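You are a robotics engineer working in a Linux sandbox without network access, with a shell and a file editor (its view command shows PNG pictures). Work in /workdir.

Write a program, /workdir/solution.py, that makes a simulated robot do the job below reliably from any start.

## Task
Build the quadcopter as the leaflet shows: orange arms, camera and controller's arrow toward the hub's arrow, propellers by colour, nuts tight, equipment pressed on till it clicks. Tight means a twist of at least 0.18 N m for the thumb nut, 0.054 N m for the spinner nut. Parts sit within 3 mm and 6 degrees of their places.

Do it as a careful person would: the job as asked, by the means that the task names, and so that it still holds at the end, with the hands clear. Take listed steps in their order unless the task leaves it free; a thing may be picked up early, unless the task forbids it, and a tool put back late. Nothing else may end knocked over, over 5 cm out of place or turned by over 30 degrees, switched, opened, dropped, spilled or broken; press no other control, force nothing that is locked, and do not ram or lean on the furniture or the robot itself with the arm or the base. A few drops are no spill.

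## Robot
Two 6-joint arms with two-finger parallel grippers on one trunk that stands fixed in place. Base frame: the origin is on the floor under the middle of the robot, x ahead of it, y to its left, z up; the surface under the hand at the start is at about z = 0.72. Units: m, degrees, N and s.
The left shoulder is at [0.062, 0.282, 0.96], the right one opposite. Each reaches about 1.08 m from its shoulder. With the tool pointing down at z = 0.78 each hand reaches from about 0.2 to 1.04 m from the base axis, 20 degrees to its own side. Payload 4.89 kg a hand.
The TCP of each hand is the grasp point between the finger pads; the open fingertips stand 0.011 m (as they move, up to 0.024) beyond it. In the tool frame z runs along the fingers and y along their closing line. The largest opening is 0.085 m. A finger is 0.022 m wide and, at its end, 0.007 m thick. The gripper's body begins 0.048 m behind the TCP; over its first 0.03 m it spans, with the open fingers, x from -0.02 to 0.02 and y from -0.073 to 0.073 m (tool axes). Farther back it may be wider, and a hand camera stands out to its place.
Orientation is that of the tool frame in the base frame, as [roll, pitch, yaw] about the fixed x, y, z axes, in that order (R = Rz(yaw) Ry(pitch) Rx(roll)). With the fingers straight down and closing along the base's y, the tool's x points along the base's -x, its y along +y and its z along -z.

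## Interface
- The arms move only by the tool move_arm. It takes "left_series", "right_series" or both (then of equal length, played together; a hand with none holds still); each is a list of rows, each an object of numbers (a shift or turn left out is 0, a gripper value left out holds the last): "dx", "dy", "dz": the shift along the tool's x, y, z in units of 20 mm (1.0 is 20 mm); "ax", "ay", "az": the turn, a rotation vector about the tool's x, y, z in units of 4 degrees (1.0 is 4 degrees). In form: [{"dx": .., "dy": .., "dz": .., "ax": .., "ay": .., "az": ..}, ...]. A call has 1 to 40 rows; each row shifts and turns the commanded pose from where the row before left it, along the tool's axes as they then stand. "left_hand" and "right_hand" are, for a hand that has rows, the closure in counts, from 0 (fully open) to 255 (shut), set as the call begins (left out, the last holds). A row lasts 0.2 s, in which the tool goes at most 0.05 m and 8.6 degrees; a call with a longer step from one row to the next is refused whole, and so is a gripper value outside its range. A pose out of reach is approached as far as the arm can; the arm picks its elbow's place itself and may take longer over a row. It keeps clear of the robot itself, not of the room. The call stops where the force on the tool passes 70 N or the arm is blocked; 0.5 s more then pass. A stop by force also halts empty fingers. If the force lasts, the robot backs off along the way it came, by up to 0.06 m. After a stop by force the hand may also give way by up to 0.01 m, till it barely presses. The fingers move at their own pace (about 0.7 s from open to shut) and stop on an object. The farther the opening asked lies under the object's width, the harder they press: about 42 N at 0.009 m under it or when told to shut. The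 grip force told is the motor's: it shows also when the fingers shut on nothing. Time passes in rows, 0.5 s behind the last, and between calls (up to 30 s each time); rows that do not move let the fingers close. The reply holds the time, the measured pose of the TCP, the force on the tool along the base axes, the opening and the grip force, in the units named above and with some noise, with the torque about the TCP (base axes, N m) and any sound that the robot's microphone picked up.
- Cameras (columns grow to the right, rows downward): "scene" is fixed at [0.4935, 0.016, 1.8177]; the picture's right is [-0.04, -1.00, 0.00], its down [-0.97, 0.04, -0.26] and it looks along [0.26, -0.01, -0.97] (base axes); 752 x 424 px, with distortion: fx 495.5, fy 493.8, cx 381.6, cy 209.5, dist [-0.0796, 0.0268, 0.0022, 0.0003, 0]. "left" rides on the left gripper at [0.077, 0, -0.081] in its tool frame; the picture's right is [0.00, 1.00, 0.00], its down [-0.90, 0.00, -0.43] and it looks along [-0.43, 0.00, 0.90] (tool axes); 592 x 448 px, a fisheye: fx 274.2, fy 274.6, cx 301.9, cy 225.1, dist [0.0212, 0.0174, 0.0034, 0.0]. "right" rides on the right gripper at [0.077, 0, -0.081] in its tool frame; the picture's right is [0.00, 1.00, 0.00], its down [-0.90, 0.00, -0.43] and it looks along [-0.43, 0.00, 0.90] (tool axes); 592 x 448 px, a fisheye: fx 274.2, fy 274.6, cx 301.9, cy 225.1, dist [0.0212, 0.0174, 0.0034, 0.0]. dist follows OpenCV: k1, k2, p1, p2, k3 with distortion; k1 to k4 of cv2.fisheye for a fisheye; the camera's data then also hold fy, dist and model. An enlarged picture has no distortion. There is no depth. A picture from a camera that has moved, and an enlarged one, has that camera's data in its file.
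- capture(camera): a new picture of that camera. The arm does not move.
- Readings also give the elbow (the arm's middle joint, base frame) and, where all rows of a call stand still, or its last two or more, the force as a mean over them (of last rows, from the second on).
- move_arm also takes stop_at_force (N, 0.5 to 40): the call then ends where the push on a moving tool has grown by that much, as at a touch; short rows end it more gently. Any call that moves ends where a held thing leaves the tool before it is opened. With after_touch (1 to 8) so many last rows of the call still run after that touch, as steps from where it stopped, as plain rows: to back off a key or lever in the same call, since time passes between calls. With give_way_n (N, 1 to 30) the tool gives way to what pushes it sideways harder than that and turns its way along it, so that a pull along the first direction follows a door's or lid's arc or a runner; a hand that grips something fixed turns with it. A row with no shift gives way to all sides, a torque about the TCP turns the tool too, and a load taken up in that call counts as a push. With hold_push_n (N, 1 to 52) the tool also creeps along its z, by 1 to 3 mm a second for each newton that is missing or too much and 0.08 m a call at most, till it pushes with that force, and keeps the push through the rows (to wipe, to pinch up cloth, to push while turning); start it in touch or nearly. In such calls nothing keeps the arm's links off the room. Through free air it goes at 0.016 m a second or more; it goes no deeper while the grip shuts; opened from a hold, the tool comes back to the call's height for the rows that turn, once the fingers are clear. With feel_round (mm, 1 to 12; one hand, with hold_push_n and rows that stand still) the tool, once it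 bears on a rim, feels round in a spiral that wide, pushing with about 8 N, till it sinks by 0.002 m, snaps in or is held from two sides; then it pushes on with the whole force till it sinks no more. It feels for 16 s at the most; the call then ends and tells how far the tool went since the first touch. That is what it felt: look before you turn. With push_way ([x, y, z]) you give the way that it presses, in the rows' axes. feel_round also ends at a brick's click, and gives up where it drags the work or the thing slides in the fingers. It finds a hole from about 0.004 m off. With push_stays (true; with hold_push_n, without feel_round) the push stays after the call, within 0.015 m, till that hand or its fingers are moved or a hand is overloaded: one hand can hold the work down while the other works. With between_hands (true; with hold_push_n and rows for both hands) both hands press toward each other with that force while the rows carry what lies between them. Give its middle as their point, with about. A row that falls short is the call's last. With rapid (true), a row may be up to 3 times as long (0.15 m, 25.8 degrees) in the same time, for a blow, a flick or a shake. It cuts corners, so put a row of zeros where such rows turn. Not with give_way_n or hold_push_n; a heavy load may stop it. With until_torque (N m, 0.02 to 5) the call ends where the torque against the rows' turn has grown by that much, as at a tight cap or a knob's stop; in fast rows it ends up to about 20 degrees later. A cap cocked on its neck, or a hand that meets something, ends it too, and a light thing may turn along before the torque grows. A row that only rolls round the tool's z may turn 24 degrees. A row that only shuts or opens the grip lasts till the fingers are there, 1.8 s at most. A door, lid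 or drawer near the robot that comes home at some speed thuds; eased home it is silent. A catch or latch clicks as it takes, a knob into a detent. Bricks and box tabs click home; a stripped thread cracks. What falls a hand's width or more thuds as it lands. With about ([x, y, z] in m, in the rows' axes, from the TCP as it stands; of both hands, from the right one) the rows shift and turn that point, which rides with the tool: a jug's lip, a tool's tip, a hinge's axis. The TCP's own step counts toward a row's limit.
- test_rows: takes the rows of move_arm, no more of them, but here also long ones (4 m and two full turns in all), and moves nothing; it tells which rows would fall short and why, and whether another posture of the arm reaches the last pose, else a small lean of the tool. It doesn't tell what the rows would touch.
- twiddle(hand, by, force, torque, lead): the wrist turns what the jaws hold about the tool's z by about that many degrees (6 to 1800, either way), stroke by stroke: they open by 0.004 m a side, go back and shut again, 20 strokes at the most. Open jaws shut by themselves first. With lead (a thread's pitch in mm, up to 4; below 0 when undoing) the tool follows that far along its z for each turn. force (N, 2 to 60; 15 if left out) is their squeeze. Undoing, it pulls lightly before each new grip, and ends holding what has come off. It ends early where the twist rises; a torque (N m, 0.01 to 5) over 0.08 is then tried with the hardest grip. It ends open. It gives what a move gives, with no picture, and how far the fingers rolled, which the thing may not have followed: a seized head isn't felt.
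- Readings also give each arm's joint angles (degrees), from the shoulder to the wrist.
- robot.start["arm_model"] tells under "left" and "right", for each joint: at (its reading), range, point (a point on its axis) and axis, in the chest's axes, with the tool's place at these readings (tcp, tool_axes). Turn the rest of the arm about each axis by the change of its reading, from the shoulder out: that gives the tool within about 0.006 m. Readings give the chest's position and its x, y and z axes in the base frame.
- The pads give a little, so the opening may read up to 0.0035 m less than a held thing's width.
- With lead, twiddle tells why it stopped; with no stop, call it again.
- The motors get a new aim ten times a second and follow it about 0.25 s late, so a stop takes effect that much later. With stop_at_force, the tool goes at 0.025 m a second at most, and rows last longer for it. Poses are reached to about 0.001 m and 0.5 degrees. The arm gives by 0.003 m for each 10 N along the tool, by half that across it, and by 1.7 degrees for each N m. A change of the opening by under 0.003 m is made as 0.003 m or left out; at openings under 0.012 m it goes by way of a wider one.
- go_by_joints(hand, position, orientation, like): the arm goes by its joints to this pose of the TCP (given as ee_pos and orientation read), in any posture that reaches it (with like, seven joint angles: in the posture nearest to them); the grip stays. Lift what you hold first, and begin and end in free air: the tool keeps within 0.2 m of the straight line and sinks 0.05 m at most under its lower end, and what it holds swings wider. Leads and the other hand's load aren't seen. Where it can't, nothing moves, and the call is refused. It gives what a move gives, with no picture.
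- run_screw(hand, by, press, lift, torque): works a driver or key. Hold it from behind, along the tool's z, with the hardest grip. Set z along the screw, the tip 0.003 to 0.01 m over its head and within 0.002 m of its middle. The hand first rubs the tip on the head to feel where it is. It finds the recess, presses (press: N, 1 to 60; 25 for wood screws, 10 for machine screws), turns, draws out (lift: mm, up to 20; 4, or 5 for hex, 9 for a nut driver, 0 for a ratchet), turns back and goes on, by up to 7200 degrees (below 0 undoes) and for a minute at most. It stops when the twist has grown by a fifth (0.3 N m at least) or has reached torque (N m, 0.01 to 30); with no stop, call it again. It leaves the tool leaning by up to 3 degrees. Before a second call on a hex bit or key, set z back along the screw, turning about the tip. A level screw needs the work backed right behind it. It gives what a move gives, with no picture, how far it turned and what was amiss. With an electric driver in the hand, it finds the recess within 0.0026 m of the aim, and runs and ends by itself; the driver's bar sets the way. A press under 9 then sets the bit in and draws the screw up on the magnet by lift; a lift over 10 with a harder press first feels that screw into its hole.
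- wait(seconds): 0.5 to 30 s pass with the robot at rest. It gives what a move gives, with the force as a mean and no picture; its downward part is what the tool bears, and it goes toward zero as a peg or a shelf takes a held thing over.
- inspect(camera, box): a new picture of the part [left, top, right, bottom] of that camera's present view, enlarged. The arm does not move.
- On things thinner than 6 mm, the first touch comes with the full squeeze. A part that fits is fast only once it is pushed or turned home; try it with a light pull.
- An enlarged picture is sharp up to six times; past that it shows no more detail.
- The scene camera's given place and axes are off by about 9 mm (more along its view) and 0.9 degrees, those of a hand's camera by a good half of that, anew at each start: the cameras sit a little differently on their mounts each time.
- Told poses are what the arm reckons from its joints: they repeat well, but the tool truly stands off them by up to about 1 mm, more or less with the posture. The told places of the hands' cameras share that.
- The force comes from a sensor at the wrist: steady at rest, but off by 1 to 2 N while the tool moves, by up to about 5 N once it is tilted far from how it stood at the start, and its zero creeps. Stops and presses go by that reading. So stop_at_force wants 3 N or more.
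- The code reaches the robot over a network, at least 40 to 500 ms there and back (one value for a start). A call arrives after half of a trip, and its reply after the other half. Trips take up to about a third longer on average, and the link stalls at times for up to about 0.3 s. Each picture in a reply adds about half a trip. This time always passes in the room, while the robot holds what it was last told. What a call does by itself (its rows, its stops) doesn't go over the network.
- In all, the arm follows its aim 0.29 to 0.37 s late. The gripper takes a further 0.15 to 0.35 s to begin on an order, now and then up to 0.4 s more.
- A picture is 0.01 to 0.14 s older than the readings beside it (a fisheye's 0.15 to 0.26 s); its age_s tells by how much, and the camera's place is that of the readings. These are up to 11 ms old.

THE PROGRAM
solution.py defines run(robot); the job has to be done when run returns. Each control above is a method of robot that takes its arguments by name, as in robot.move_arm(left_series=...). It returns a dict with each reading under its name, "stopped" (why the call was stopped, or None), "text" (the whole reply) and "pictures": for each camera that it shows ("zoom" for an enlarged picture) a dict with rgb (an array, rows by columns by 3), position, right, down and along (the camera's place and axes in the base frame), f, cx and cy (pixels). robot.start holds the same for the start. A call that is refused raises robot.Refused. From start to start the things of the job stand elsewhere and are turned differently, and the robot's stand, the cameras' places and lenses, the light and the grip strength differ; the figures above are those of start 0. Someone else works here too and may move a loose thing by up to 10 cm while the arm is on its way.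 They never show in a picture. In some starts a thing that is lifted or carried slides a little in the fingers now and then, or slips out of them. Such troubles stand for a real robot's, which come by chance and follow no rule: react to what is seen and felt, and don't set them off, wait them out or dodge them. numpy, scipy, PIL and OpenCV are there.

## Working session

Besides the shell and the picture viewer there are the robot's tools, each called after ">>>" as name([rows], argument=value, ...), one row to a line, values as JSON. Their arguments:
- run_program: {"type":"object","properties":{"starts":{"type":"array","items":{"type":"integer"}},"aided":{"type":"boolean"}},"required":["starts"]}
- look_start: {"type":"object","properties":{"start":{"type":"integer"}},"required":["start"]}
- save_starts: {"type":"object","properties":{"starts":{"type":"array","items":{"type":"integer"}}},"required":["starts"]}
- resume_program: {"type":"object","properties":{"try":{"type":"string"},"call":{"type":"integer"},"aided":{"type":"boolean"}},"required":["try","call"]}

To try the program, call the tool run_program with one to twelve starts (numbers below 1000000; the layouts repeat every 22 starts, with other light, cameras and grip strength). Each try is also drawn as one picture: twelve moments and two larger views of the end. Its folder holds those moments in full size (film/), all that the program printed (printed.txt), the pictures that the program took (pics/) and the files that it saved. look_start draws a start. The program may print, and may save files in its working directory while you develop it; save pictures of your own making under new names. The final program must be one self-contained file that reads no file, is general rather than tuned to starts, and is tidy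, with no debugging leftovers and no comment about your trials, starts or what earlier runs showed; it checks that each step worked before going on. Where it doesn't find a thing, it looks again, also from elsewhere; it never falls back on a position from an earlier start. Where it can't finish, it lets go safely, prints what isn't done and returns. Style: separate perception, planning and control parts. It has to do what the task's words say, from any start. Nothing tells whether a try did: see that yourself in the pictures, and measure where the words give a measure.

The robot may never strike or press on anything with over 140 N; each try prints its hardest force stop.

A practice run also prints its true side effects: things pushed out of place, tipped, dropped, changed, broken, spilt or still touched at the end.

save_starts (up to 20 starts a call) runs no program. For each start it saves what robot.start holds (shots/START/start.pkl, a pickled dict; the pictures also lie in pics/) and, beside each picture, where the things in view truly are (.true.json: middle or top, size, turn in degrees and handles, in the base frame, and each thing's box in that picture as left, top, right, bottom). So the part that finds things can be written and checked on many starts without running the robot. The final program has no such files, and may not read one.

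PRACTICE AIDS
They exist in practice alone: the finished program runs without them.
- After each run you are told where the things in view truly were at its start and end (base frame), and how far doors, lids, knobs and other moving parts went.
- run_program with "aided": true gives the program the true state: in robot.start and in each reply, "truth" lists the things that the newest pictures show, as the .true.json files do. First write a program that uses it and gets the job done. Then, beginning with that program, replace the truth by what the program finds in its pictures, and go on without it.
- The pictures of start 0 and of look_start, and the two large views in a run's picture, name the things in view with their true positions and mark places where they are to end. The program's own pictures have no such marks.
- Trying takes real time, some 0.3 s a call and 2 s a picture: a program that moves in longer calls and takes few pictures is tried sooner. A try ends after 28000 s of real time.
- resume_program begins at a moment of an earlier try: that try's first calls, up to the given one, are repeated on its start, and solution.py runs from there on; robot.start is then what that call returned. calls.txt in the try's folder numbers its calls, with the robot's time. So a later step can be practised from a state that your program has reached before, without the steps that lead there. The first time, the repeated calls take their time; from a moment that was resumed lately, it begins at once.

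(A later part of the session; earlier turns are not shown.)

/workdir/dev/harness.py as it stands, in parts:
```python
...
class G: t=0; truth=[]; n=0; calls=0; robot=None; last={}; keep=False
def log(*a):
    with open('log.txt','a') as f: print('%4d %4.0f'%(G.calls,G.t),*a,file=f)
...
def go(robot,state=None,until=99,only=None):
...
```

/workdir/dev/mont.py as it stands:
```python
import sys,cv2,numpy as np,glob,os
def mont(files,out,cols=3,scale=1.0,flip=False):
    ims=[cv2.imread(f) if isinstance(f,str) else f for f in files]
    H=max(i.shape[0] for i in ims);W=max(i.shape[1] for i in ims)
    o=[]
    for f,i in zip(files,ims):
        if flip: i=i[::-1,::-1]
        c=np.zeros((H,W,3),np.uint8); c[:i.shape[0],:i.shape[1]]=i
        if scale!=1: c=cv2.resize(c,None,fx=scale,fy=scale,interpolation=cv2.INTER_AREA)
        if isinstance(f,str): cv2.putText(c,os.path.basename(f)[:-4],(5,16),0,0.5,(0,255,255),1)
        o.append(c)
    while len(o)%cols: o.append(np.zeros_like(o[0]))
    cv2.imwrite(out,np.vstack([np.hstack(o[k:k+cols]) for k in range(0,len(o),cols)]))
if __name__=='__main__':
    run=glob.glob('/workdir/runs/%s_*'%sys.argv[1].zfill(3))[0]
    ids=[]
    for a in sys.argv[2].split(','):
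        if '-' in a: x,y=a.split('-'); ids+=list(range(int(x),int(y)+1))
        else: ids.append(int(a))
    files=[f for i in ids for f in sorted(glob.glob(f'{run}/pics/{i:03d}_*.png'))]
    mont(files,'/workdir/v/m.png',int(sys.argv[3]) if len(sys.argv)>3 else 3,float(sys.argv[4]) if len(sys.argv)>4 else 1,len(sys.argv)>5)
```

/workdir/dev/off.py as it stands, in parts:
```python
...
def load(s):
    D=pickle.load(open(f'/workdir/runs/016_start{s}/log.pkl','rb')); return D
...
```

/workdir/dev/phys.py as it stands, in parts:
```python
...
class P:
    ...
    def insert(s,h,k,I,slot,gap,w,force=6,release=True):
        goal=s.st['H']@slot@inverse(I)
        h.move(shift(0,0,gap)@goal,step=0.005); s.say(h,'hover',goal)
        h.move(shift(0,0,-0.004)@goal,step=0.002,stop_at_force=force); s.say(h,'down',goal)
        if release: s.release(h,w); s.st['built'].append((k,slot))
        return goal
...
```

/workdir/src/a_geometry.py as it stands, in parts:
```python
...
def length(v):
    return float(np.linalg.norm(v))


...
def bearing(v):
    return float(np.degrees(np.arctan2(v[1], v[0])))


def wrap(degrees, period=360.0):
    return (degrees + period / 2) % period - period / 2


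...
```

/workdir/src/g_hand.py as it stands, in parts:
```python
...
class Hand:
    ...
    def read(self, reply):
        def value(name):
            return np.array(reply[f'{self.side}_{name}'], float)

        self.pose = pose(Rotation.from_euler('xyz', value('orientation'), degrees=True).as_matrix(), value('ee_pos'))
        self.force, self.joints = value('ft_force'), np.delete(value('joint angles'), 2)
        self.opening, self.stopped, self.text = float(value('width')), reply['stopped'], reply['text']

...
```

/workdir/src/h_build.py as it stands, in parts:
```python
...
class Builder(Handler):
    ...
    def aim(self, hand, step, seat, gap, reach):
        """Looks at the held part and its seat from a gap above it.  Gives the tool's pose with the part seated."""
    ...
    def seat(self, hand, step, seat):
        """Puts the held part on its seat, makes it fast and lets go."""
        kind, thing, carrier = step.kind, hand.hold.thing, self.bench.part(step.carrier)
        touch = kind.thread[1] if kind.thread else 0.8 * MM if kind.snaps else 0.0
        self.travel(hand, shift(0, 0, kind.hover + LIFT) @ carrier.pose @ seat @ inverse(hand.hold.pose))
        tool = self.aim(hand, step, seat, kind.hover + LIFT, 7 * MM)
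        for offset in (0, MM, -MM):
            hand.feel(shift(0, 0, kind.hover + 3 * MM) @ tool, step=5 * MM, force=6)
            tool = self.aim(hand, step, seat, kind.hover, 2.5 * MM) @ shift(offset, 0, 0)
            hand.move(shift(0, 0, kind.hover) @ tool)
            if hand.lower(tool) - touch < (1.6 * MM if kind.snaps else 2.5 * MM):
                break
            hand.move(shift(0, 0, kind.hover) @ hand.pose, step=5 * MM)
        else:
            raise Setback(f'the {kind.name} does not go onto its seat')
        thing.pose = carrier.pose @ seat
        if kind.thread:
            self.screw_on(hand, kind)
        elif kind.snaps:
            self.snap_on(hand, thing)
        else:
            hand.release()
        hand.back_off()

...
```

```bash
cd /workdir; cat src/dd_bench.py src/f_plan.py
```

```text
# ======================================================================================
# Perception: what is known of the bench
# ======================================================================================

SEEN = 0.17


@dataclasses.dataclass(eq=False)
class Thing:
    """One part.  step is set once it is built in; examined tells that its pose comes from close pictures."""
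    kind: Kind
    pose: np.ndarray
    step: Step = None
    examined: bool = False

    @property
    def body(self):
        return self.kind.shape, self.pose

    @property
    def middle(self):
        return carry(self.pose, self.kind.shape.middle)


def joined(things):
    """Some things as one shape, in the frame of the first."""
    if len(things) == 1:
        return things[0].kind.shape
    return Shape([solid.moved(inverse(things[0].pose) @ thing.pose) for thing in things for solid in thing.kind.shape.solids])


class Bench:
    """The table, the leaflet, the wooden rests and the parts.  built lists the parts of the build, the hub first."""

    def __init__(self):
        self.table = self.leaflet = self.leftovers = None
        self.built, self.loose, self.mistaken = [], [], []

    def part(self, step):
        return next((thing for thing in self.built if thing.step is step), None)

    def bodies(self, *without):
        return [(LEAFLET, self.leaflet)] + [thing.body for thing in self.built + self.loose if thing not in without]

    def take_stock(self, views):
        """Finds everything anew in pictures of the whole table.  Tells whether the leaflet and the build were found."""
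        chart = Chart(views)
        leaflet = find_leaflet(chart)
        if leaflet is None:
            return False
        chart.cover(LEAFLET, leaflet)
        if self.built and not self.find_build(chart):
            return False
        self.loose, self.table, self.leaflet = [], chart.table, leaflet
        kinds = [step.kind for step in STEPS if not self.part(step)]
        for kind in sorted(kinds, key=lambda kind: -len(kind.shape.from_above(np.eye(4), CELL)[0])):
            T = find(chart, kind, [place for other, place in self.mistaken if other is kind])
            if T is not None:
                chart.cover(kind.shape, T)
                self.loose.append(Thing(kind, T))
        self.leftovers = chart.leftovers()
        for thing in self.loose:
            if thing.kind is DECK and thing.middle[2] > TABLE + 14 * MM:
                self.leftovers = np.maximum(self.leftovers, footprint(*thing.body) * 0.1 * MM)
        return True

    def learn(self, thing, T):
        """Notes a part's exact pose.  The wood that the deck rests on is no higher than its underside."""
        thing.pose, thing.examined = T, True
        if thing.kind is DECK and tilt_of(T) < 30:
            near = grown(footprint(*thing.body), 22 * MM)
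            under = T[2, 3] - TABLE - (cell_points(near)[:, :2] - T[:2, 3]) @ T[:2, 2] / T[2, 2]
            self.leftovers[near] = np.minimum(self.leftovers[near], np.maximum(under - 0.5 * MM, 0.1 * MM))

    def find_build(self, chart):
        shape, T = joined(self.built), self.built[0].pose
        slack = (3 * MM, 3 * MM, 0.4 * MM, 0.1, 0.1, 3)
        found, fit = track(nearest_views(chart.views, T[:3, 3]), shape, T, slack, chart.covered, 8 * MM, 5)
        if fit < 2 * SEEN:
            found = find(chart, Kind('build', shape, 1, [], 0), least=0.15)
            if found is None or tilt_of(found) > 5:
                return False
        self.correct(self.built, found @ inverse(T))
        chart.cover(shape, found)
        return True

    @staticmethod
    def correct(things, motion):
        for thing in things:
            thing.pose = motion @ thing.pose

    def anchors(self, step):
        """The parts that show where a step's seat is; the deck hides its carrier, so the arms stand in."""
        return list(self.built) if step.kind is DECK else [self.part(step.carrier)]

    def sight_anchors(self, view, step, covers, reach):
        """Corrects the build's pose by a picture in which other bodies may cover it.  Tells whether it is there."""
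        anchors = self.anchors(step)
        T, on_arm = anchors[0].pose, anchors[0].kind in (ORANGE_ARM, BLACK_ARM)
        others = covers + [thing.body for thing in self.built if thing not in anchors]
        found, fit = track([view], joined(anchors), T, (2 * MM, 2 * MM, 0.4 * MM, 0.1, 0.1, 2), others, reach, reach / 0.002)
        if fit > SEEN:
            riders = [thing for thing in self.built if not on_arm or step.carrier in (thing.step, thing.step.carrier)]
            self.correct(riders, found @ inverse(T))
        return fit > SEEN


# ======================================================================================
# Planning: free space and paths
# ======================================================================================

def thinned(points, spacing):
    return points[np.unique(np.floor(points / spacing), axis=0, return_index=True)[1]]


def underside(shape, spacing):
    """Points on a shape's edges and on its faces that look along z."""
    over = turn(X, 180)
    return thinned(np.vstack([shape.wire, carry(over, shape.from_above(over, spacing)[0])]), spacing)


@functools.cache
def hand_points(*openings):
    """Points of the fingertips and of the rest of the hand, in the tool frame, for openings in millimetres."""
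    fingers = [finger_shape(opening).solids for opening in openings]
    tips = [underside(Shape(solids[k:k + 2]), 4 * MM) for solids in fingers for k in (1, 4)]
    bulk = underside(Shape(fingers[0][::3] + wrist_solids()), 10 * MM)
    return np.vstack([points[(points[:, 2] > points[:, 2].max() - 9 * MM) | (np.arange(len(points)) % 3 == 0)]
                      for points in tips]), bulk


@functools.cache
def load_points(kind):
    return thinned(np.vstack([kind.shape.wire, kind.shape.from_above(np.eye(4), 4 * MM)[0]]), 6 * MM)


class Terrain:
    """The height of all that stands on the table, widened by three margins."""

    def __init__(self, bodies, leftovers):
        self.height = np.array(leftovers, np.float32)
        for shape, T in bodies:
            points = shape.from_above(T, CELL)[0]
            np.maximum.at(self.height, cell_of(points), points[:, 2] - TABLE)
        self.near, self.wide = (cv2.dilate(self.height, disc(margin)) for margin in (2 * MM, 10 * MM))
        self.far = cv2.dilate(self.height, np.ones((51, 51), np.uint8))

    @staticmethod
    def gaps(height, poses, points):
        placed = points @ poses[:, :3, :3].transpose(0, 2, 1) + poses[:, None, :3, 3]
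        return (placed[..., 2] - TABLE - height[cell_of(placed)]).min(1)

    def postures(self, linkage, tools):
        """Joint angles, and the spare to the joints' limits: below zero also where a link would hit something."""
        joints, spare, links = linkage.solve(tools)
        camera = tools[:, :3, :3] @ CAMERA_MOUNT[:3, 3] + tools[:, :3, 3]
        free = (links[..., 2] - TABLE - self.far[cell_of(links)]).min(1) > 70 * MM
        free &= np.linalg.norm(links[:, 2:4] - camera[:, None], axis=2).min(1) > 95 * MM
        for point in linkage.keep_off:
            free &= np.linalg.norm(np.concatenate([links, camera[:, None]], 1) - point, axis=2).min(1) > 0.19
        return joints, np.where(free, spare, -1.0)

    def room(self, tools, *openings):
        """How much lower each tool pose could be before fingers or hand come too near to something."""
        tips, bulk = hand_points(*(round(opening / MM) for opening in openings))
        return np.minimum(self.gaps(self.near, tools, tips) - 1.1 * MM, self.gaps(self.wide, tools, bulk) - 3 * MM)


def leg(A, B, spin_by):
    """Poses from A to B: the tool's lean changes evenly, while it spins about the vertical by an angle."""
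    count = 1 + int(max(length(B[:3, 3] - A[:3, 3]) / 0.015, abs(spin_by) / 7, angle_between(A[:3, 2], B[:3, 2]) / 5))
    shares = np.linspace(0, 1, count + 1)[1:, None]
    leans = [rotation_vector(swing(-Z, T[:3, 2])) for T in (A, B)]
    turns = (Rotation.from_rotvec(leans[0] + shares * (leans[1] - leans[0]), degrees=True)
             * Rotation.from_rotvec((spin_of(A) + shares * spin_by) * Z, degrees=True))
    poses = np.tile(np.eye(4), (count, 1, 1))
    poses[:, :3, :3], poses[:, :3, 3] = turns.as_matrix() @ DOWN[:3, :3], A[:3, 3] + shares * (B[:3, 3] - A[:3, 3])
    return poses


def spin_of(T):
    """A tool's turn about the vertical, once its lean is taken away."""
    return bearing((swing(T[:3, 2], -Z) @ T @ inverse(DOWN))[:3, 0])


def plan_path(linkage, terrain, A, B, opening, load=np.zeros((0, 3))):
    """Tool poses from A to B that keep hand, load and arm clear and within reach; None if none is found."""
    points = np.vstack([*hand_points(round(opening / MM)), load])
    joints = linkage.solve([A, B])[0]
    spin_by = wrap(spin_of(B) - spin_of(A))
    spin_by += 360 * np.round(((joints[1] - joints[0])[::5] @ np.sign(linkage.axes[::5, 2]) - spin_by) / 360)
    ends = terrain.gaps(terrain.wide, np.array([A, B]), points)
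    least_spare = min(terrain.postures(linkage, np.array([A, B]))[1].min(), 2) - 2
    detours = sorted(itertools.product((0, 0.02, 0.045, 0.07, 0.1, 0.15, 0.22), (0, 0.04, 0.1, 0.2), (0, 1)), key=sum)
    for rise, pull, straighten in detours:
        stops = [A]
        for T in (A, B):
            above = shift(0, 0, max(min(A[2, 3], B[2, 3]) + rise - T[2, 3], rise / 4)) @ T
            inward = shift(pull * unit(np.r_[linkage.points[0, :2] - T[:2, 3], 0])) @ above
            inward = about(inward[:3, 3], swing(T[:3, 2], -Z)) @ inward if straighten else inward
            stops += [between(T, above, 0.3 if pull else 1), inward][::1 if T is A else -1]
        stops.append(B)
        path = np.concatenate([leg(P, Q, spin_by * (k == 2)) for k, (P, Q) in enumerate(zip(stops, stops[1:]))])
        along, spare = terrain.postures(linkage, path)
        from_ends = np.linalg.norm(path[:, None, :3, 3] - [A[:3, 3], B[:3, 3]], axis=2)
        needed = np.minimum((ends + 0.4 * from_ends).min(1), 22 * MM) - MM
        if (spare.min() >= least_spare and abs(np.diff(along, axis=0)).max() < 40
                and (terrain.gaps(terrain.wide, path, points) >= needed).all()):
            return path
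    return None


def strain(joints, spare):
    """A cost for postures near the arm's limits."""
    return 0.15 * np.maximum(14 - spare, 0) + (joints[:, 5] / 170) ** 2


def viewpoints(linkage, terrain, point, distance):
    """Tool poses from which the hand's camera can look at a point with the fingers open, and their costs."""
    toward = bearing(point - linkage.points[0])
    leans = [(0, 0)] + [(tilt, toward + side) for tilt in (16, 32, 46) for side in (0, -45, 45, -100, 100)]
    tools = np.array([shift(point) @ turn(Z, way) @ turn(Y, -tilt) @ turn(Z, spin_by - way) @ DOWN
                      @ shift(-carry(CAMERA_MOUNT, far * Z)) for far in (distance, distance + 0.06)
                      for tilt, way in leans for spin_by in range(0, 360, 30)])
    joints, spare = terrain.postures(linkage, tools)
    sights = point - (tools @ CAMERA_MOUNT)[:, :3, 3]
    slant = np.degrees(np.arccos(-unit(sights)[:, 2]))
    cost = strain(joints, spare) + (slant / 32) ** 2 + 15 * np.linalg.norm(sights, axis=1)
    good = (spare > 3) & (slant < 60) & (terrain.room(tools, WIDEST) > 20 * MM)
    lines = point - sights[:, None] * np.linspace(0.12, 1, 30)[:, None]
    good &= (lines[..., 2] > TABLE + terrain.near[cell_of(lines)]).all(1)
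    return tools[good], joints[good], cost[good]


def varied_views(linkage, terrain, point, distance, joints_now, count, turning):
    """Some viewpoints that are easy to reach one after the other and look from different sides, and their cost.

    turning: how much it matters that the hand is turned differently, too.
    """
    tools, joints, costs = viewpoints(linkage, terrain, point, distance)
    sights, chosen, total, alike = unit(point - (tools @ CAMERA_MOUNT)[:, :3, 3]), [], 0.0, np.zeros(len(tools))
    for _ in range(min(count, len(tools))):
        now = costs + alike + abs(joints - joints_now).max(1) / 150
        k = now.argmin()
        apart = np.linalg.norm(sights - sights[k], axis=1) / 0.6 + turning * np.linalg.norm(tools[:, :3, 0] - tools[k, :3, 0], axis=1)
        alike = np.maximum(alike, 6 * np.maximum(1 + turning - apart, 0))
        chosen, total, joints_now = chosen + [tools[k]], total + now[k], joints[k]
    return chosen, total if len(chosen) == count else np.inf


# ======================================================================================
# Planning: grips, and moving a part from one place to another
# ======================================================================================

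LOOK_BACK, LIFT, SPARE_OPENING, RELEASE_OPENING = 70 * MM, 30 * MM, 16 * MM, 9 * MM
OVER = pose(np.diag([1.0, -1.0, -1.0]))


@dataclasses.dataclass
class Transfer:
    """grip: the tool in the part's frame.  skew: how far the jaws are turned from square to the part."""
    side: str
    grip: np.ndarray
    width: float
    opening: float
    skew: float
    goal: np.ndarray

    def tool_for(self, T):
        tool = T @ self.grip
        return about(carry(tool, tip_reach(self.width) * Z), turn(Z, self.skew)) @ tool


def grips_for(kind, T, seating):
    """Tool poses in the frame of a part that lies at T, with their widths and costs."""
    found = []
    for pinch in kind.pinches:
        if abs((T @ pinch.frame)[2, 1]) > 0.27 or (seating and not pinch.seat_depths):
            continue
        line = np.linspace(-pinch.half, pinch.half, 41)
        offsets, depths = (grid.ravel() for grid in (
            np.meshgrid([0.0], pinch.seat_depths) if seating else
            np.meshgrid(np.array([0, -3, 3, -6, 6]) * MM, np.arange(-6 * MM, pinch.half + 5 * MM, MM))))
        for pitch in np.arange(-kind.lean, kind.lean + 1, 10) if seating else range(0, 360, 15):
            frame = pinch.frame @ turn(Y, pitch) @ OVER
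            if (T @ frame)[2, 2] > -0.4:
                continue
            along, across = -np.cos(np.radians(pitch)) * line, -np.sin(np.radians(pitch)) * line
            covered = 2 * pinch.half * ((along <= depths[:, None]) & (abs(across - offsets[:, None]) <= 11 * MM)).mean(1)
            grips = np.tile(frame, (len(depths), 1, 1))
            grips[:, :3, 3] = carry(frame, np.c_[offsets, 0 * depths, depths - tip_reach(pinch.width)])
            cost = 4 * np.maximum(1 - covered / min(2 * pinch.half, 11 * MM), 0) + abs(offsets) / (8 * MM) + pinch.rank
            cost += 0.6 * np.arange(len(depths)) + abs(pitch) / 8 if seating else abs(depths - 0.6 * pinch.half) / (12 * MM)
            good = covered >= min(3.2 * MM, 1.2 * pinch.half)
            found.append((grips[good], np.full(good.sum(), pinch.width), cost[good]))
    return [np.concatenate(column) for column in zip(*found)] if found else None


def over_table(tools, widths):
    """Whether the pads' corners stay above the table."""
    lowest = (tools[:, 2, 3] + tools[:, 2, 2] * tip_reach(widths) - abs(tools[:, 2, 0]) * PAD_WIDTH / 2
              - abs(tools[:, 2, 1]) * (widths / 2 + 15 * MM))
    return lowest > TABLE + 1.1 * MM


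def straddles(shape, grip, width, opening):
    """Whether the hand can close on a part without meeting it anywhere but between the pads."""
    x, y, z = np.abs(carry(inverse(grip), shape.wire) - [0, 0, tip_reach(width)]).T
    behind = carry(inverse(grip), shape.wire)[:, 2] < tip_reach(width) + 0.3 * MM
    fingers = (x < np.where(z < 34 * MM, 12 * MM, 21 * MM)) & (y > width / 2 + MM)
    fingers &= y < opening / 2 + np.interp(z / MM, [4, 6, 34, 44], [9, 15, 16, 34]) * MM
    return not (behind & (fingers | ((z > 62 * MM) & (x < 24 * MM)) | (z > 98 * MM))).any()


def lean_cost(tools):
    return (np.degrees(np.arccos(np.clip(-tools[:, 2, 2], -1, 1))) / 35) ** 2


def backed(tools, by):
    return tools @ shift(0, 0, -by)


def picks(thing, linkage, terrain, grips, skew, spare_opening):
    """Which of the grips a hand can take a thing with where it lies, the openings for them, and the costs."""
    poses, widths, costs = grips
    tools, tips = thing.pose @ poses, tip_reach(widths)[:, None]
    points = tools[:, :3, 3] + tools[:, :3, 2] * tips
    tools = turn(Z, skew) @ tools
    tools[:, :3, 3] = points - tools[:, :3, 2] * tips
    openings = (widths + PAD_WIDTH * np.sin(np.radians(abs(skew)))) / np.cos(np.radians(skew)) + spare_opening
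    good = np.nonzero(over_table(tools, widths) & (openings < WIDEST))[0]
    for stage in (tools, shift(0, 0, LIFT) @ tools, backed(tools, LOOK_BACK)):
        good = good[terrain.postures(linkage, stage[good])[1] > 0]
    costs = costs[good] + lean_cost(tools[good]) + strain(*terrain.postures(linkage, tools[good]))
    order = np.argsort(costs)
    return good[order], tools[good[order]], openings[good[order]], costs[order]


def transfers(thing, goals, goal_costs, linkages, terrain, seating, askew):
    """Ways to take a thing and set it at one of the goal poses, the easiest first.

    The terrain holds all but the thing itself.  seating: the goals are seats on the build, not on the table.
    askew: the part may be taken with the jaws not square to it.
    """
    grips = grips_for(thing.kind, thing.pose, seating)
    ways = [(0, SPARE_OPENING), (0, 8 * MM)] + [(skew, 10 * MM) for skew in (15, -15, 28, -28, 38, -38) if askew]
    for skew, spare_opening in ways if grips else ():
        options = []
        for side, linkage in linkages.items():
            kept = 0
            for k, tool, opening, cost in zip(*picks(thing, linkage, terrain, grips, skew, spare_opening)):
                grip, width = grips[0][k], grips[1][k]
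                puts = goals @ grip
                good = np.nonzero(over_table(puts, np.full(len(puts), width)) & (puts[:, 2, 2] < -0.4))[0]
                if (not len(good) or terrain.room(np.array([tool, tool @ shift(0, 0, -0.03)]), opening, width).min() < 0
                        or not straddles(thing.kind.shape, grip, width, opening)):
                    continue
                for stage in (puts, shift(0, 0, thing.kind.hover + LIFT) @ puts, backed(puts, LOOK_BACK)):
                    good = good[terrain.postures(linkage, stage[good])[1] > 1]
                costs = goal_costs[good] + lean_cost(puts[good]) + strain(*terrain.postures(linkage, puts[good]))
                tight = terrain.gaps(terrain.wide, tool[None], hand_points(round(opening / MM))[0])[0] < 0
                for j in np.argsort(costs)[:40]:
                    if terrain.room(puts[good[j]][None], width + RELEASE_OPENING)[0] >= 0:
                        options.append((cost + costs[j] + tight, Transfer(side, grip, width, opening, skew, goals[good[j]])))
                        kept += 1
                        break
                if kept >= 25:
                    break
        yield from (transfer for _, transfer in sorted(options, key=lambda option: option[0]))


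def free_spots(occupied, table, radius, near, count=10):
    """Places with free table round them, those near a point first, and their costs."""
    clear = np.minimum(distance_to(occupied) - radius, distance_to(~table) - radius + 15 * MM)
    clear[np.arange(CELLS[0]) % 5 > 0] = clear[:, np.arange(CELLS[1]) % 5 > 0] = 0
    spots, clear = cell_points(clear > 22 * MM, TABLE), clear[clear > 22 * MM]
    costs = (4 * np.linalg.norm(spots - near, axis=1) + 40 * np.maximum(70 * MM - clear, 0)
             + 25 * np.maximum(np.linalg.norm(spots[:, :2], axis=1) - 0.74, 0))
    chosen = []
    while len(chosen) < count and np.isfinite(costs).any():
        chosen.append((spots[costs.argmin()], costs.min()))
        costs = np.where(np.linalg.norm(spots - chosen[-1][0], axis=1) < 60 * MM, np.inf, costs)
    return chosen


@functools.cache
def whole_shape():
    return Shape([solid.moved(step.on_hub) for step in STEPS for solid in step.kind.shape.solids])


def choose_site(fixed, loose, table, linkages):
    """Where to build: clear of what is fixed, with little to clear away, and all seats in reach of both hands."""
    outline = thinned(whole_shape().from_above(np.eye(4), CELL)[0] * [1, 1, 0], 12 * MM)[:, :2]
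    feet = np.array([carry(step.on_hub, 97 * MM * X)[:2] for step in STEPS if step.number == 2])
    middles, yaws = np.mgrid[0.46:0.82:0.01, -0.24:0.25:0.02, :1].reshape(3, -1).T + TABLE * Z, np.arange(0, 360, 15)

    def least(distances, points):
        return np.stack([distances[cell_of(middles[:, None, :2] + points @ turn(Z, yaw)[:2, :2].T)].min(1)
                         for yaw in yaws], 1)

    costs = (4 * np.hypot(middles[:, 0] - 0.6, middles[:, 1]))[:, None] + 100 * (least(distance_to(fixed), outline) < 25 * MM)
    edge = least(distance_to(~table), feet)
    costs += 100 * (edge < 20 * MM) + 20 * np.maximum(60 * MM - edge, 0)
    for thing in loose:
        gap = least(distance_to(footprint(*thing.body)), outline)
        costs += (gap < 30 * MM) * (3 if thing.kind.propped else 1.2) + 10 * np.clip(60 * MM - gap, 0, 30 * MM)
    tools = [np.array([step.on_hub @ twin @ step.kind.pinches[0].frame @ OVER @ shift(0, 0, -20 * MM)
                       for twin in step.kind.twins()[::5 if not step.kind.fold else 1]]) for step in STEPS]
    sites = []
    for i, j in zip(*np.unravel_index(np.argsort(costs, axis=None)[:150], costs.shape)):
        site = shift(middles[i]) @ turn(Z, yaws[j])
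        spares = np.array([[linkage.solve(site @ options)[1].max() for linkage in linkages.values()] for options in tools])
        sites.append((costs[i, j] + 0.1 * np.clip(12 - spares, 0, 12).sum() + 50 * (spares.max(1) < 3).sum(), site))
    return min(sites, key=lambda found: found[0])[1]


def resting_goals(thing, rests, spots, facing):
    """New poses for a part on free spots, and their costs.

    Upright, its front should have the bearing given as facing; else its top should point to a side, where the
    hand can lean to stand it up.
    """
    goals, costs, fold = [], [], thing.kind.fold
    for rest in rests:
        upright = tilt_of(rest) < 15
        twins = [np.eye(4)] if upright else thing.kind.twins()[::1 if fold else 2]
        for (spot, cost), yaw, twin in itertools.product(spots if upright else spots[:4], ROUND[::1 if upright else 2], twins):
            goal = shift(spot) @ turn(Z, yaw) @ rest @ twin
            if not upright:
                cost += abs(abs(bearing(goal[:3, 2])) - 65) / 40
            elif fold and facing is not None:
                cost += abs(wrap(yaw - facing, 360 / fold)) / 60
            alike = angle_between(goal[:3, 2], thing.pose[:3, 2]) < 35 and (
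                not (upright and fold) or abs(wrap(yaw - bearing(thing.pose[:3, 0]), 360 / fold)) < 35)
            goals.append(goal)
            costs.append(cost + 20 * (alike and length(spot[:2] - thing.middle[:2]) < 80 * MM))
    return np.array(goals), np.array(costs)


def first_workable(thing, options, linkages, terrain, homes):
    """The first of some transfers for which there are paths to the part and on to the goal; None if there is none."""
    for transfer in itertools.islice(options, 40):
        linkage, tool = linkages[transfer.side], transfer.tool_for(thing.pose)
        above_goal = shift(0, 0, thing.kind.hover + LIFT) @ transfer.goal @ transfer.grip
        load = carry(inverse(transfer.grip), load_points(thing.kind))
        if (plan_path(linkage, terrain, homes[transfer.side], backed(tool, LOOK_BACK), transfer.opening) is not None
                and plan_path(linkage, terrain, shift(0, 0, LIFT) @ tool, above_goal, transfer.width, load) is not None):
            return transfer
    return None
```

```bash
cd /workdir; cat dev/harness.py; cat solution.py; cat dev/core.py; ls runs | tail -5; ls runs/017_start1 runs/017_start1/keep
```

```text
"""dev wrapper: logs to log.txt, dumps overlays to dump/, saves state per step, resumes"""
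import core
from core import *
import traceback
NAMES={'hub':'quadcopter hub','orange arm':'motor arm','black arm':'motor arm','top deck':'top deck','green propeller':'small propeller','white propeller':'small propeller','thumb nut':'thumb nut','controller':'flight controller','battery':'small battery','camera':'nose camera','canopy':'snap canopy','mast':'compass mast','spinner nut':'spinner nut'}
KN={s.kind.name:s.kind for s in STEPS}; BY={id(k.shape):k for k in KN.values()}
class G: t=0; truth=[]; n=0; calls=0; robot=None; last={}; keep=False
def log(*a):
    with open('log.txt','a') as f: print('%4d %4.0f'%(G.calls,G.t),*a,file=f)
def f1(v,k=1): return '['+' '.join('%.1f'%(x*k) for x in v)+']'
class Spy:
    def __init__(s,r): s.r=r; s.start=r.start; s.Refused=r.Refused
    def __getattr__(s,name):
        def call(**k):
            rep=getattr(s.r,name)(**k); G.t=rep.get('time',G.t); G.calls=getattr(s.r,'_n',G.calls+1)
            if rep.get('pictures'): G.truth=rep.get('truth') or []; G.last=next(iter(rep['pictures'].values()))
            snd=[l for l in rep['text'].split('\n') if l.startswith('heard')]
            if snd: log('   ',name,snd)
            if rep['stopped'] and 'changed by as much' not in rep['stopped']: log('   STOPPED',name,rep['stopped'][:200])
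            return rep
        return call
def vs_truth(kind,T):
    if kind is None: return ''
    m=carry(T,kind.shape.middle); tr=[t for t in G.truth if t['name']==NAMES[kind.name]]
    if not tr: return 'tr -'
    t=min(tr,key=lambda t:length(m-t['centre'])); dy=wrap(bearing(T[:3,0])-t['yaw']+(0 if 'arm' in t['name'] or 'prop' in t['name'] else 90),360/kind.fold) if kind.fold else 0
    return 'tr %s y%.0f t%.0f/%d'%(f1(m-t['centre'],1000),dy,tilt_of(T),t['tilt'])
def dump(tag,views,shape,T,others):
    os.makedirs('dump',exist_ok=True); G.n+=1
    for k,v in enumerate(views): cv2.imwrite(f'dump/{G.n:03d}{"abcdef"[k]}_{tag}.jpg',draw(v,shape,T,others),[cv2.IMWRITE_JPEG_QUALITY,88])
    return G.n
def keep(name,obj):
    os.makedirs('keep',exist_ok=True); pickle.dump(obj,open(f'keep/{name}.pkl','wb'))
def slim(v): return dict(rgb=cv2.imencode('.png',v.rgb)[1],f=v.f,centre=v.centre,fisheye=v.fisheye,tool=v.tool,camera=v.camera,opening=G.opening)
def wrap_fn(name):
    def deco(w): f=getattr(core,name); setattr(core,name,lambda *a,**k: w(f,*a,**k))
    return deco
def wrap_m(cls,name):
    def deco(w): f=getattr(cls,name); setattr(cls,name,lambda *a,**k: w(f,*a,**k))
    return deco
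@wrap_fn('track')
def _(f,views,shape,T,slack,others,*a,**k):
    P,q=f(views,shape,T,slack,others,*a,**k); who=sys._getframe(2).f_code.co_name; kind=BY.get(id(shape)); name=(kind.name if kind else 'build').replace(' ','')
    F=k.get('frame',np.eye(4))[:3,:3]; d=(carry(P,shape.middle)-carry(T,shape.middle))@F; r=rotation_vector(P@inverse(T))@F
    log('  ',who,name,'#%d'%dump(who+'_'+name,views,shape,P,others),'q%.2f'%q,f1(d,1000),f1(r),vs_truth(kind,P)); return P,q
@wrap_fn('identify')
def _(f,views,kind,T,others):
    t=time.process_time(); P,q=f(views,kind,T,others); n=dump('id_'+kind.name.replace(' ',''),views,kind.shape,P,others)
    keep(f'id{n:03d}',dict(views=[slim(v) for v in views],kind=kind.name,T=T,P=P,truth=G.truth,others=[(BY[id(s)].name,Q) for s,Q in others if id(s) in BY]))
    log('   identify',kind.name,'#%d'%n,'q%.2f'%q,'at',f1(P[:3,3],1000),'moved',f1(carry(P,kind.shape.middle)-carry(T,kind.shape.middle),1000),vs_truth(kind,P),'cpu%.0f'%(time.process_time()-t)); return P,q
@wrap_fn('fit_mount')
def _(f,views,shape,T):
    M,P,q=f(views,shape,T); E=inverse(CAMERA_MOUNT)@M; log('   mount',len(views),f1(E[:3,3],1000),f1(rotation_vector(E)),'q%.2f'%q,vs_truth(HUB,P)); return M,P,q
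@wrap_m(Bench,'take_stock')
def _(f,s,views):
    t=time.process_time(); ok=f(s,views); miss=[k.name for k in KN.values() if sum(x.kind is k for x in s.loose+s.built)<sum(x.kind is k for x in STEPS)]
    log('   stock',ok,'missing',miss,'cpu%.0f'%(time.process_time()-t)); G.n+=1; keep(f'stock{G.n:03d}',dict(views=[slim(v) for v in views],built=[(x.kind.name,x.pose) for x in s.built],loose=[(x.kind.name,x.pose) for x in s.loose])); return ok
@wrap_m(Hand,'view')
def _(f,s,reply): G.opening=s.opening; return f(s,reply)
@wrap_m(Hand,'lower')
def _(f,s,goal):
    e=(s.pose[:3,3]-goal[:3,3]); h=f(s,goal); log('   lower from',f1(e,1000),'to',f1(s.pose[:3,3]-goal[:3,3],1000),'touch' if s.stopped else 'NO TOUCH','F',f1(s.force)); return h
@wrap_m(Hand,'press')
def _(f,s,limit):
    z=s.pose[2,3]; c=f(s,limit); log('   press',limit,c,'sank %.1f'%((z-s.pose[2,3])*1000),'F',f1(s.force)); return c
@wrap_m(Hand,'twiddle')
def _(f,s,*a):
    p=s.pose; d=f(s,*a); log('   twiddle',a,d,f1(s.pose[:3,3]-p[:3,3],1000),'F',f1(s.force)); return d
@wrap_m(Hand,'set_fingers')
def _(f,s,o):
    f(s,o)
    if o==0: log('   shut %.1f'%(s.opening*1000),'F',f1(s.force))
@wrap_m(Handler,'take')
def _(f,s,thing,tr):
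    tool=tr.tool_for(thing.pose); log('  TAKE',thing.kind.name,tr.side,f1(carry(tr.grip,tip_reach(tr.width)*Z),1000),'lean %.0f/%.0f'%(angle_between(tool[:3,2],-Z),angle_between((tr.goal@tr.grip)[:3,2],-Z)),'skew',tr.skew,'open %.0f'%(tr.opening*1000),'to',f1(tr.goal[:3,3],1000),'t%.0f'%tilt_of(tr.goal))
    h=f(s,thing,tr); log('   missed',f1((h.hold.pose@tr.grip)[:3,3],1000)); return h
@wrap_m(Setback,'__init__')
def _(f,s,what,lost=False): log('SETBACK',what,lost); f(s,what,lost)
def save(b,k):
    B=b.bench; th=lambda L:[(t.kind.name,t.pose,None if t.step is None else STEPS.index(t.step),t.examined) for t in L]
    keep(f'state{k:02d}',dict(table=np.packbits(B.table),leaflet=B.leaflet,left=np.float16(B.leftovers),built=th(B.built),loose=th(B.loose),site=b.site,mounts={s:h.mount for s,h in b.hands.items()},call=G.calls))
def restore(b,path):
    d=pickle.load(open(path,'rb')); B=b.bench; th=lambda L:[Thing(KN[n],T,None if k is None else STEPS[k],e) for n,T,k,e in L]
    B.table=np.unpackbits(d['table']).reshape(CELLS)>0; B.leaflet,B.leftovers,B.built,B.loose,b.site=d['leaflet'],np.float32(d['left']),th(d['built']),th(d['loose']),d['site']
    for s,h in b.hands.items(): h.mount=d['mounts'][s]
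class Done(Exception): pass
def go(robot,state=None,until=99,only=None):
    if state:
        s=int(state.split('_start')[1].split('/')[0]); base=pickle.load(open('/workdir/runs/'+state.split('/')[0]+'/keep/start.pkl','rb'))
        robot.start={**base,**{k:v for k,v in robot.move_arm(left_series=[{}]).items() if k!='pictures'}}
    keep('start',robot.start); G.truth=robot.start.get('truth') or []
    @wrap_m(Builder,'__init__')
    def _(f,s,r):
        f(s,r); G.b=s
        if state: restore(s,'/workdir/runs/%s/keep/state%02d.pkl'%(state.split('/')[0],int(state.split('/')[1]))); s.lost=False
    @wrap_m(Builder,'build_in')
    def _(f,s,step):
        k=STEPS.index(step)
        if k>=until: raise Done
        log('STEP',k,step.kind.name,'cpu %.0f'%time.process_time()); f(s,step); save(s,k); log('DONE',k)
    try:
        if only: only(Builder(Spy(robot)))
        else: core.run(Spy(robot))
    except Done: pass
    except Exception: log(traceback.format_exc()); raise
    import resource; log('END cpu %.0f mem %d MB'%(time.process_time(),resource.getrusage(0).ru_maxrss//1024))
import sys; sys.path.insert(0,'/workdir/dev')
from harness import go
def run(robot): go(robot,until=7)
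import glob,os,pickle,sys,json,time
for _f in sorted(glob.glob('/workdir/src/*.py')):
    exec(compile(open(_f).read(),_f,'exec'))
sys.path.insert(0,'/workdir/dev')
from mont import mont
np.set_printoptions(suppress=True,precision=3,linewidth=200)
def told(pic):
    R=np.stack([pic['right'],pic['down'],pic['along']],1); u,_,v=np.linalg.svd(R)
    return pose(u@v,pic['position'])
def draw(view,shape,T,others=(),im=None,col=(0,0,255),sp=3):
    im=view.rgb[:,:,::-1].copy() if im is None else im
    o=Outline(view,shape,T,others,sp)
    for u in o.pixels: 
        x,y=np.round(u).astype(int); im[y,x]=col
    return im
016_start5
016_start8
016_start9
017_start1
017_start6
runs/017_start1:
calls.txt
dump
film
film.png
keep
log.txt
pics
printed.txt
solution.py

runs/017_start1/keep:
id003.pkl
id006.pkl
id009.pkl
id010.pkl
id018.pkl
id026.pkl
id034.pkl
id042.pkl
id050.pkl
id053.pkl
start.pkl
state00.pkl
state01.pkl
state02.pkl
state03.pkl
state04.pkl
state05.pkl
state06.pkl
stock001.pkl
stock002.pkl
```

```bash
cd /workdir; cat src/b_parts.py | head -110; python3 -c "
import json
d=json.load(open('shots/1/pics/000_scene.true.json'))
print(type(d)); print(json.dumps(d if isinstance(d,list) else d)[:900])"; tail -32 runs/017_start1/log.txt | cut -c1-170
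```

```text
def hub_shape():
    corners = [(i * a, j * b) for a, b in ((55.43, 22.96), (22.96, 55.43)) for i in (-1, 1) for j in (-1, 1)]
    solids = [prism(corners, 15, 19, 'dark'), prism(mirrored([(33.9, 11.2), (52.2, 0)]), 18.9, 19.2, 'orange'),
              lathe([(2.92, 19), (2.92, 35.4), (1.85, 38)], 'brass', 0, 36), lathe([(30, 0), (30, 15)], 'black'),
              lathe([(2.9, 19), (2.9, 30.2)], 'black'), lathe([(2.9, 30.2), (2.9, 45.5), (2, 47)], 'steel')]
    for r, i, j in itertools.product((28, 46), (-0.7071, 0.7071), (-0.7071, 0.7071)):
        solids += [lathe([(2.46, 19), (2.46, 26.1), (1.31, 28.2)], 'black', i * r, j * r),
                   lathe([(1.31, 28), (1.31, 28.23)], 'steel', i * r, j * r)]
    return Shape(solids)


def arm_shape(colour):
    rings = [(7, 0, 4.2, 'black'), (14, 19, 29, colour), (12.9, 29, 31.8, 'steel'), (12.9, 31.8, 41.9, 'black'),
             (12.9, 41.9, 47.4, 'steel'), (8, 47.4, 50.1, 'steel')]
    return Shape([prism(mirrored([(-10, 7), (-8, 9), (97, 9)]), 19, 29, colour), hole(2.82, 29), hole(2.82, 29, 18),
                  lathe([(6.6, 4.2), (8.7, 19)], colour, 97), hole(11.1, 47.4, 97),
                  lathe([(2.5, 50.1), (2.5, 69.5), (1.47, 71)], 'steel', 97)]
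                 + [lathe([(r, low), (r, high)], c, 97) for r, low, high, c in rings]
                 + [block(39, 85, y - 1, y + 1, 29, 29.8, c) for y, c in ((2, 'yellow'), (0, 'black'), (-2, 'red'))])


def deck_shape():
    solids = [prism(mirrored([(98, 18), (92, 24), (-88, 24), (-112, 12)]), 0, 4.1, 'grey'),
              prism(mirrored([(48, 24), (22, 48), (-22, 48), (-48, 24)]), 0, 4.1, 'grey'),
              hole(3.25, 4.1), hole(3.25, 4.1, 0, 36), lathe([(2.9, 4.1), (2.9, 14), (1.8, 16)], 'dark', -98)]
    for x, a, b, wall in ((44, 14.6, 14.6, 4), (81, 9.6, 11.6, 3), (-52.5, 28.6, 15.6, 3)):
        for s in (-1, 1):
            solids += [block(x - a - wall, x + a + wall, s * b, s * (b + wall), 4.1, 7.1, 'dark'),
                       block(x + s * a, x + s * (a + wall), -b, b, 4.1, 7.1, 'dark')]
    return Shape(solids)


def thumb_nut_shape():
    return Shape([lathe([(13, 0), (13, 12), (12.2, 12.8)], 'brass'), hole(3.28, 12.8)])


def camera_shape():
    lens = lathe([(6.9, 9), (6.9, 19), (6.2, 19.8)], 'black').moved(shift(0, 0, 13 * MM) @ turn(Y, 90))
    return Shape([stack([(9, 11, 0), (9, 11, 20.7), (8, 10, 21.8)], 'red'), lens])


def battery_shape():
    return Shape([stack([(28, 15, 0), (28, 15, 20.7), (27, 14, 21.6)], 'yellow'),
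                  stack([(7.3, 15.2, 14), (7.3, 15.2, 21.8)], 'dark')])


def controller_shape():
    return Shape([stack([(14, 14, 0), (14, 14, 13.6), (13.07, 13.07, 14.6)], 'purple'),
                  prism(mirrored([(1.95, 6.1), (11.2, 0)]), 14.5, 14.85, 'white')])


def canopy_shape():
    return Shape([stack([(42.6, 21.9, 0), (42.6, 21.9, 20.6), (34, 13, 27.8)], 'blue'),
                  stack([(27, 3.5, 27.7), (27, 3.5, 28)], 'white')])


def mast_shape():
    return Shape([lathe([(10.3, 0), (10.3, 13.75)], 'black'), lathe([(3.9, 13.75), (3.9, 39.8)], 'black'),
                  lathe([(15.5, 39.8), (15.5, 48.7), (13, 51.9)], 'white')])


def propeller_shape(colour, twist):
    solids = [lathe([(7.4, 0), (7.4, 10.9)], colour), hole(2.75, 10.9)]
    widths = ((7, 4.4), (17, 7.85), (30, 9.26), (47, 7.87), (58, 5.2), (63.5, 1.6))
    for s in (-1, 1):
        solids.append(Solid([(s * r * MM, s * j * w * MM, (z + j * w * twist) * MM)
                             for r, w in widths for j in (-1, 1) for z in (5.3, 6.3)], colour))
    return Shape(solids)


def spinner_shape():
    return Shape([lathe([(9, 0), (9, 11), (8.4, 13.75), (7, 17.1), (3, 21.3)], 'steel'),
                  lathe([(2.7, -0.03), (2.7, 0.2)], 'black')])


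LEAFLET = Shape([stack([(98, 212, 0), (3, 212, 285)], 'white', 98)])
PAD_WIDTH, PAD_LENGTH, WIDEST = 22 * MM, 37.5 * MM, 85 * MM
CAMERA_MOUNT = pose(np.array([[0, 1, 0], [-0.9028, 0, -0.4301], [-0.4301, 0, 0.9028]]).T, (0.077, 0, -0.0813))


def tip_reach(opening):
    """How far the fingertips stand beyond the TCP."""
    return MM * np.interp(opening / MM, [0, 11, 21, 32, 40, 52, 68, 85], [23.9, 24.3, 24.1, 23.4, 22.5, 20.4, 16.7, 10.9])


@functools.lru_cache(None)
def finger_shape(millimetres):
    """Both fingers and the palm at an opening, in the tool frame."""
    y, tip = millimetres / 2, tip_reach(millimetres * MM) / MM
    links = ((14, y + 1, tip - 38), (14, y + 14, tip - 36), (14, y + 31, tip - 46), (19, y + 1, tip - 50),
             (19, 13, -85), (19, max(y + 33, 56), -95))
    solids = [block(-18, 18, -30, 30, -112, -50, 'black')]
    for s in (-1, 1):
        solids += [block(-11, 11, s * y, s * (y + 7.5), tip - 37.5, tip, 'steel'),
                   block(-7.5, 7.5, s * (y + 7), s * (y + 13), tip - 40, tip - 6, 'black'),
                   Solid([(i * a * MM, s * b * MM, z * MM) for i in (-1, 1) for a, b, z in links], 'black')]
    return Shape(solids)


def wrist_solids():
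    return [lathe([(38, -180), (38, -108)], 'black', facets=8), block(-57, -30, -20, 20, -133, -94, 'black'),
            block(36, 106, -16, 16, -126, -84, 'black'), lathe([(45, -242), (45, -180)], 'black', facets=8)]
<class 'dict'>
{"time_s": 0.0, "things": [{"name": "quadcopter hub", "centre": [0.879, -0.162, 0.743], "size": [0.111, 0.111, 0.047], "yaw": -142.0, "tilt": 0, "foot_top_z": [0.72, 0.767], "box": [394, 164, 446, 213]}, {"name": "motor arm", "centre": [0.859, 0.021, 0.748], "size": [0.122, 0.029, 0.071], "yaw": 20.0, "tilt": 11, "foot_top_z": [0.701, 0.794], "box": [335, 151, 348, 203]}, {"name": "motor arm", "centre": [0.75, 0.22, 0.748], "size": [0.122, 0.029, 0.071], "yaw": 8.0, "tilt": 11, "foot_top_z": [0.701, 0.794], "box": [241, 173, 259, 226]}, {"name": "motor arm", "centre": [0.636, 0.061, 0.748], "size": [0.122, 0.029, 0.071], "yaw": 34.0, "tilt": 11, "foot_top_z": [0.701, 0.794], "box": [285, 236, 311, 289]}, {"name": "motor arm", "centre": [0.762, 0.316, 0.748], "size": [0.122, 0.029, 0.071], "yaw": -157.0, "tilt": 11, "foot_top_z": [0.701, 0.794], "box": [209, 165, 220, 206]}, {"name": "top
 182  458    sight_anchors build #47 q0.74 [-0.3 -0.2 0.2] [-0.0 -0.0 -0.0] 
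 184  463    lower from [0.8 -0.2 22.4] to [-0.8 0.1 -0.1] touch F [0.8 -0.9 0.7]
 188  469    sight_anchors build #48 q0.69 [0.1 0.3 -0.3] [-0.0 -0.0 0.1] 
 188  469    confirm topdeck #49 q0.70 [-0.7 0.0 0.1] [-0.0 -0.0 -0.1] tr [0.1 -0.8 0.2] y-1 t0/0
 188  469 DONE 5
 188  469 STEP 6 thumb nut cpu 71
 192  478    identify thumb nut #50 q0.52 at [949.4 -49.1 720.0] moved [0.0 0.2 -0.0] tr [-0.6 -1.1 0.4] y0 t0/0 cpu1
 192  478   TAKE thumb nut right [0.5 0.1 4.1] lean 15/15 skew 0 open 42 to [590.0 -150.0 720.0] t0
 195  492    take thumbnut #51 q0.50 [1.2 1.2 -0.0] [0.0 -0.0 -3.0] tr [0.6 0.0 0.4] y0 t0/0
 198  499    shut 24.1 F [-1.0 0.2 0.8]
 199  501    missed [0.2 0.0 0.2]
 201  506    sight_held thumbnut #52 q0.56 [-0.3 -0.0 -0.0] [0.1 -0.5 -0.0] tr [0.9 -0.2 -0.4] y0 t1/0
 203  510    lower from [-0.0 -0.4 15.5] to [0.4 -0.1 -0.2] touch F [0.3 -0.7 0.8]
 209  522    identify thumb nut #53 q0.56 at [589.5 -150.2 720.0] moved [-0.5 -0.2 0.0] tr [0.5 -0.2 0.4] y0 t0/0 cpu1
 209  522   TAKE thumb nut right [0.0 0.0 5.0] lean 0/0 skew 0 open 42 to [589.0 60.2 753.3] t0
 211  528    take thumbnut #54 q0.52 [0.2 -0.2 -0.0] [0.0 -0.0 0.1] tr [0.7 -0.4 0.4] y0 t0/0
 214  534    shut 24.1 F [-0.9 0.0 0.5]
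 215  536    missed [0.6 0.0 0.7]
 217  540    sight_held thumbnut #55 q0.70 [0.1 -0.1 0.1] [-0.0 -0.2 -0.0] tr [0.4 0.1 0.2] y0 t0/1
 217  540    sight_anchors topdeck #56 q0.68 [0.6 0.7 0.0] [0.0 0.0 0.2] tr [0.7 -0.2 0.2] y-0 t0/0
 219  542    sight_held thumbnut #57 q0.66 [-0.0 0.0 0.1] [0.0 -0.0 -0.0] tr [0.3 0.2 0.1] y0 t0/1
 219  542    sight_anchors topdeck #58 q0.65 [-0.0 0.0 -0.2] [0.0 0.0 -0.0] tr [0.6 -0.1 0.1] y-0 t0/0
 221  546    lower from [0.1 0.1 15.6] to [0.3 0.0 5.6] touch F [-0.8 -0.3 0.5]
 222  598    twiddle (720, 1.0, 0.23) 720.0 [-1.2 -0.1 -1.6] F [-0.4 0.3 0.2]
 224  652    twiddle (720, 1.0, 0.23) 720.0 [0.0 0.4 -1.7] F [-0.4 0.6 -0.7]
 226  707    twiddle (720, 1.0, 0.23) 720.0 [-0.6 0.9 -1.6] F [-0.4 0.2 -0.1]
 228  722    STOPPED twiddle the twist at the wrist rose to the torque asked for
 228  722    twiddle (720, 1.0, 0.23) 8.0 [0.1 0.0 0.1] F [-0.6 -0.2 0.0]
 231  727    sight_anchors topdeck #59 q0.67 [-0.2 0.3 0.0] [0.0 0.0 -2.4] tr [0.4 0.2 0.1] y0 t0/0
 231  727    confirm thumbnut #60 q0.70 [0.4 -0.1 -0.0] [0.0 -0.1 3.6] tr [0.5 0.1 0.6] y0 t0/0
 231  727 DONE 6
 231  727 END cpu 76 mem 390 MB
```

```bash
cd /workdir; python3 - <<'E'
import re
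p='dev/harness.py'; s=open(p).read()
s=s.replace("f(s,step); save(s,k); log('DONE',k)","f(s,step); save(s,k); log('DONE',k,frame_truth(s))")
s=s.replace("def save(b,k):","""def frame_truth(b):
    H=b.bench.built[0].pose; out=[]
    for t in G.truth:
        if t['name'] in('quadcopter hub','top deck','motor arm') and length(np.array(t['centre'][:2])-H[:2,3])<.1: out.append('%s%.0f'%(t['name'][-4:].strip()[0],wrap(t['yaw']-bearing(b.site[:3,0])+(45 if 'arm' in t['name'] else 0),90)))
    return ' '.join(out)
def save(b,k):""")
open(p,'w').write(s)
p='src/h_build.py'; s=open(p).read()
s=s.replace("tool = self.aim(hand, step, seat, kind.hover + LIFT, 7 * MM)","tool = self.aim(hand, step, seat, kind.hover + LIFT, 10 * MM)")
open(p,'w').write(s)
E
cat > solution.py <<'E'
import sys; sys.path.insert(0,'/workdir/dev')
from harness import go
def run(robot): go(robot)
E
```

```text
(no output)
```

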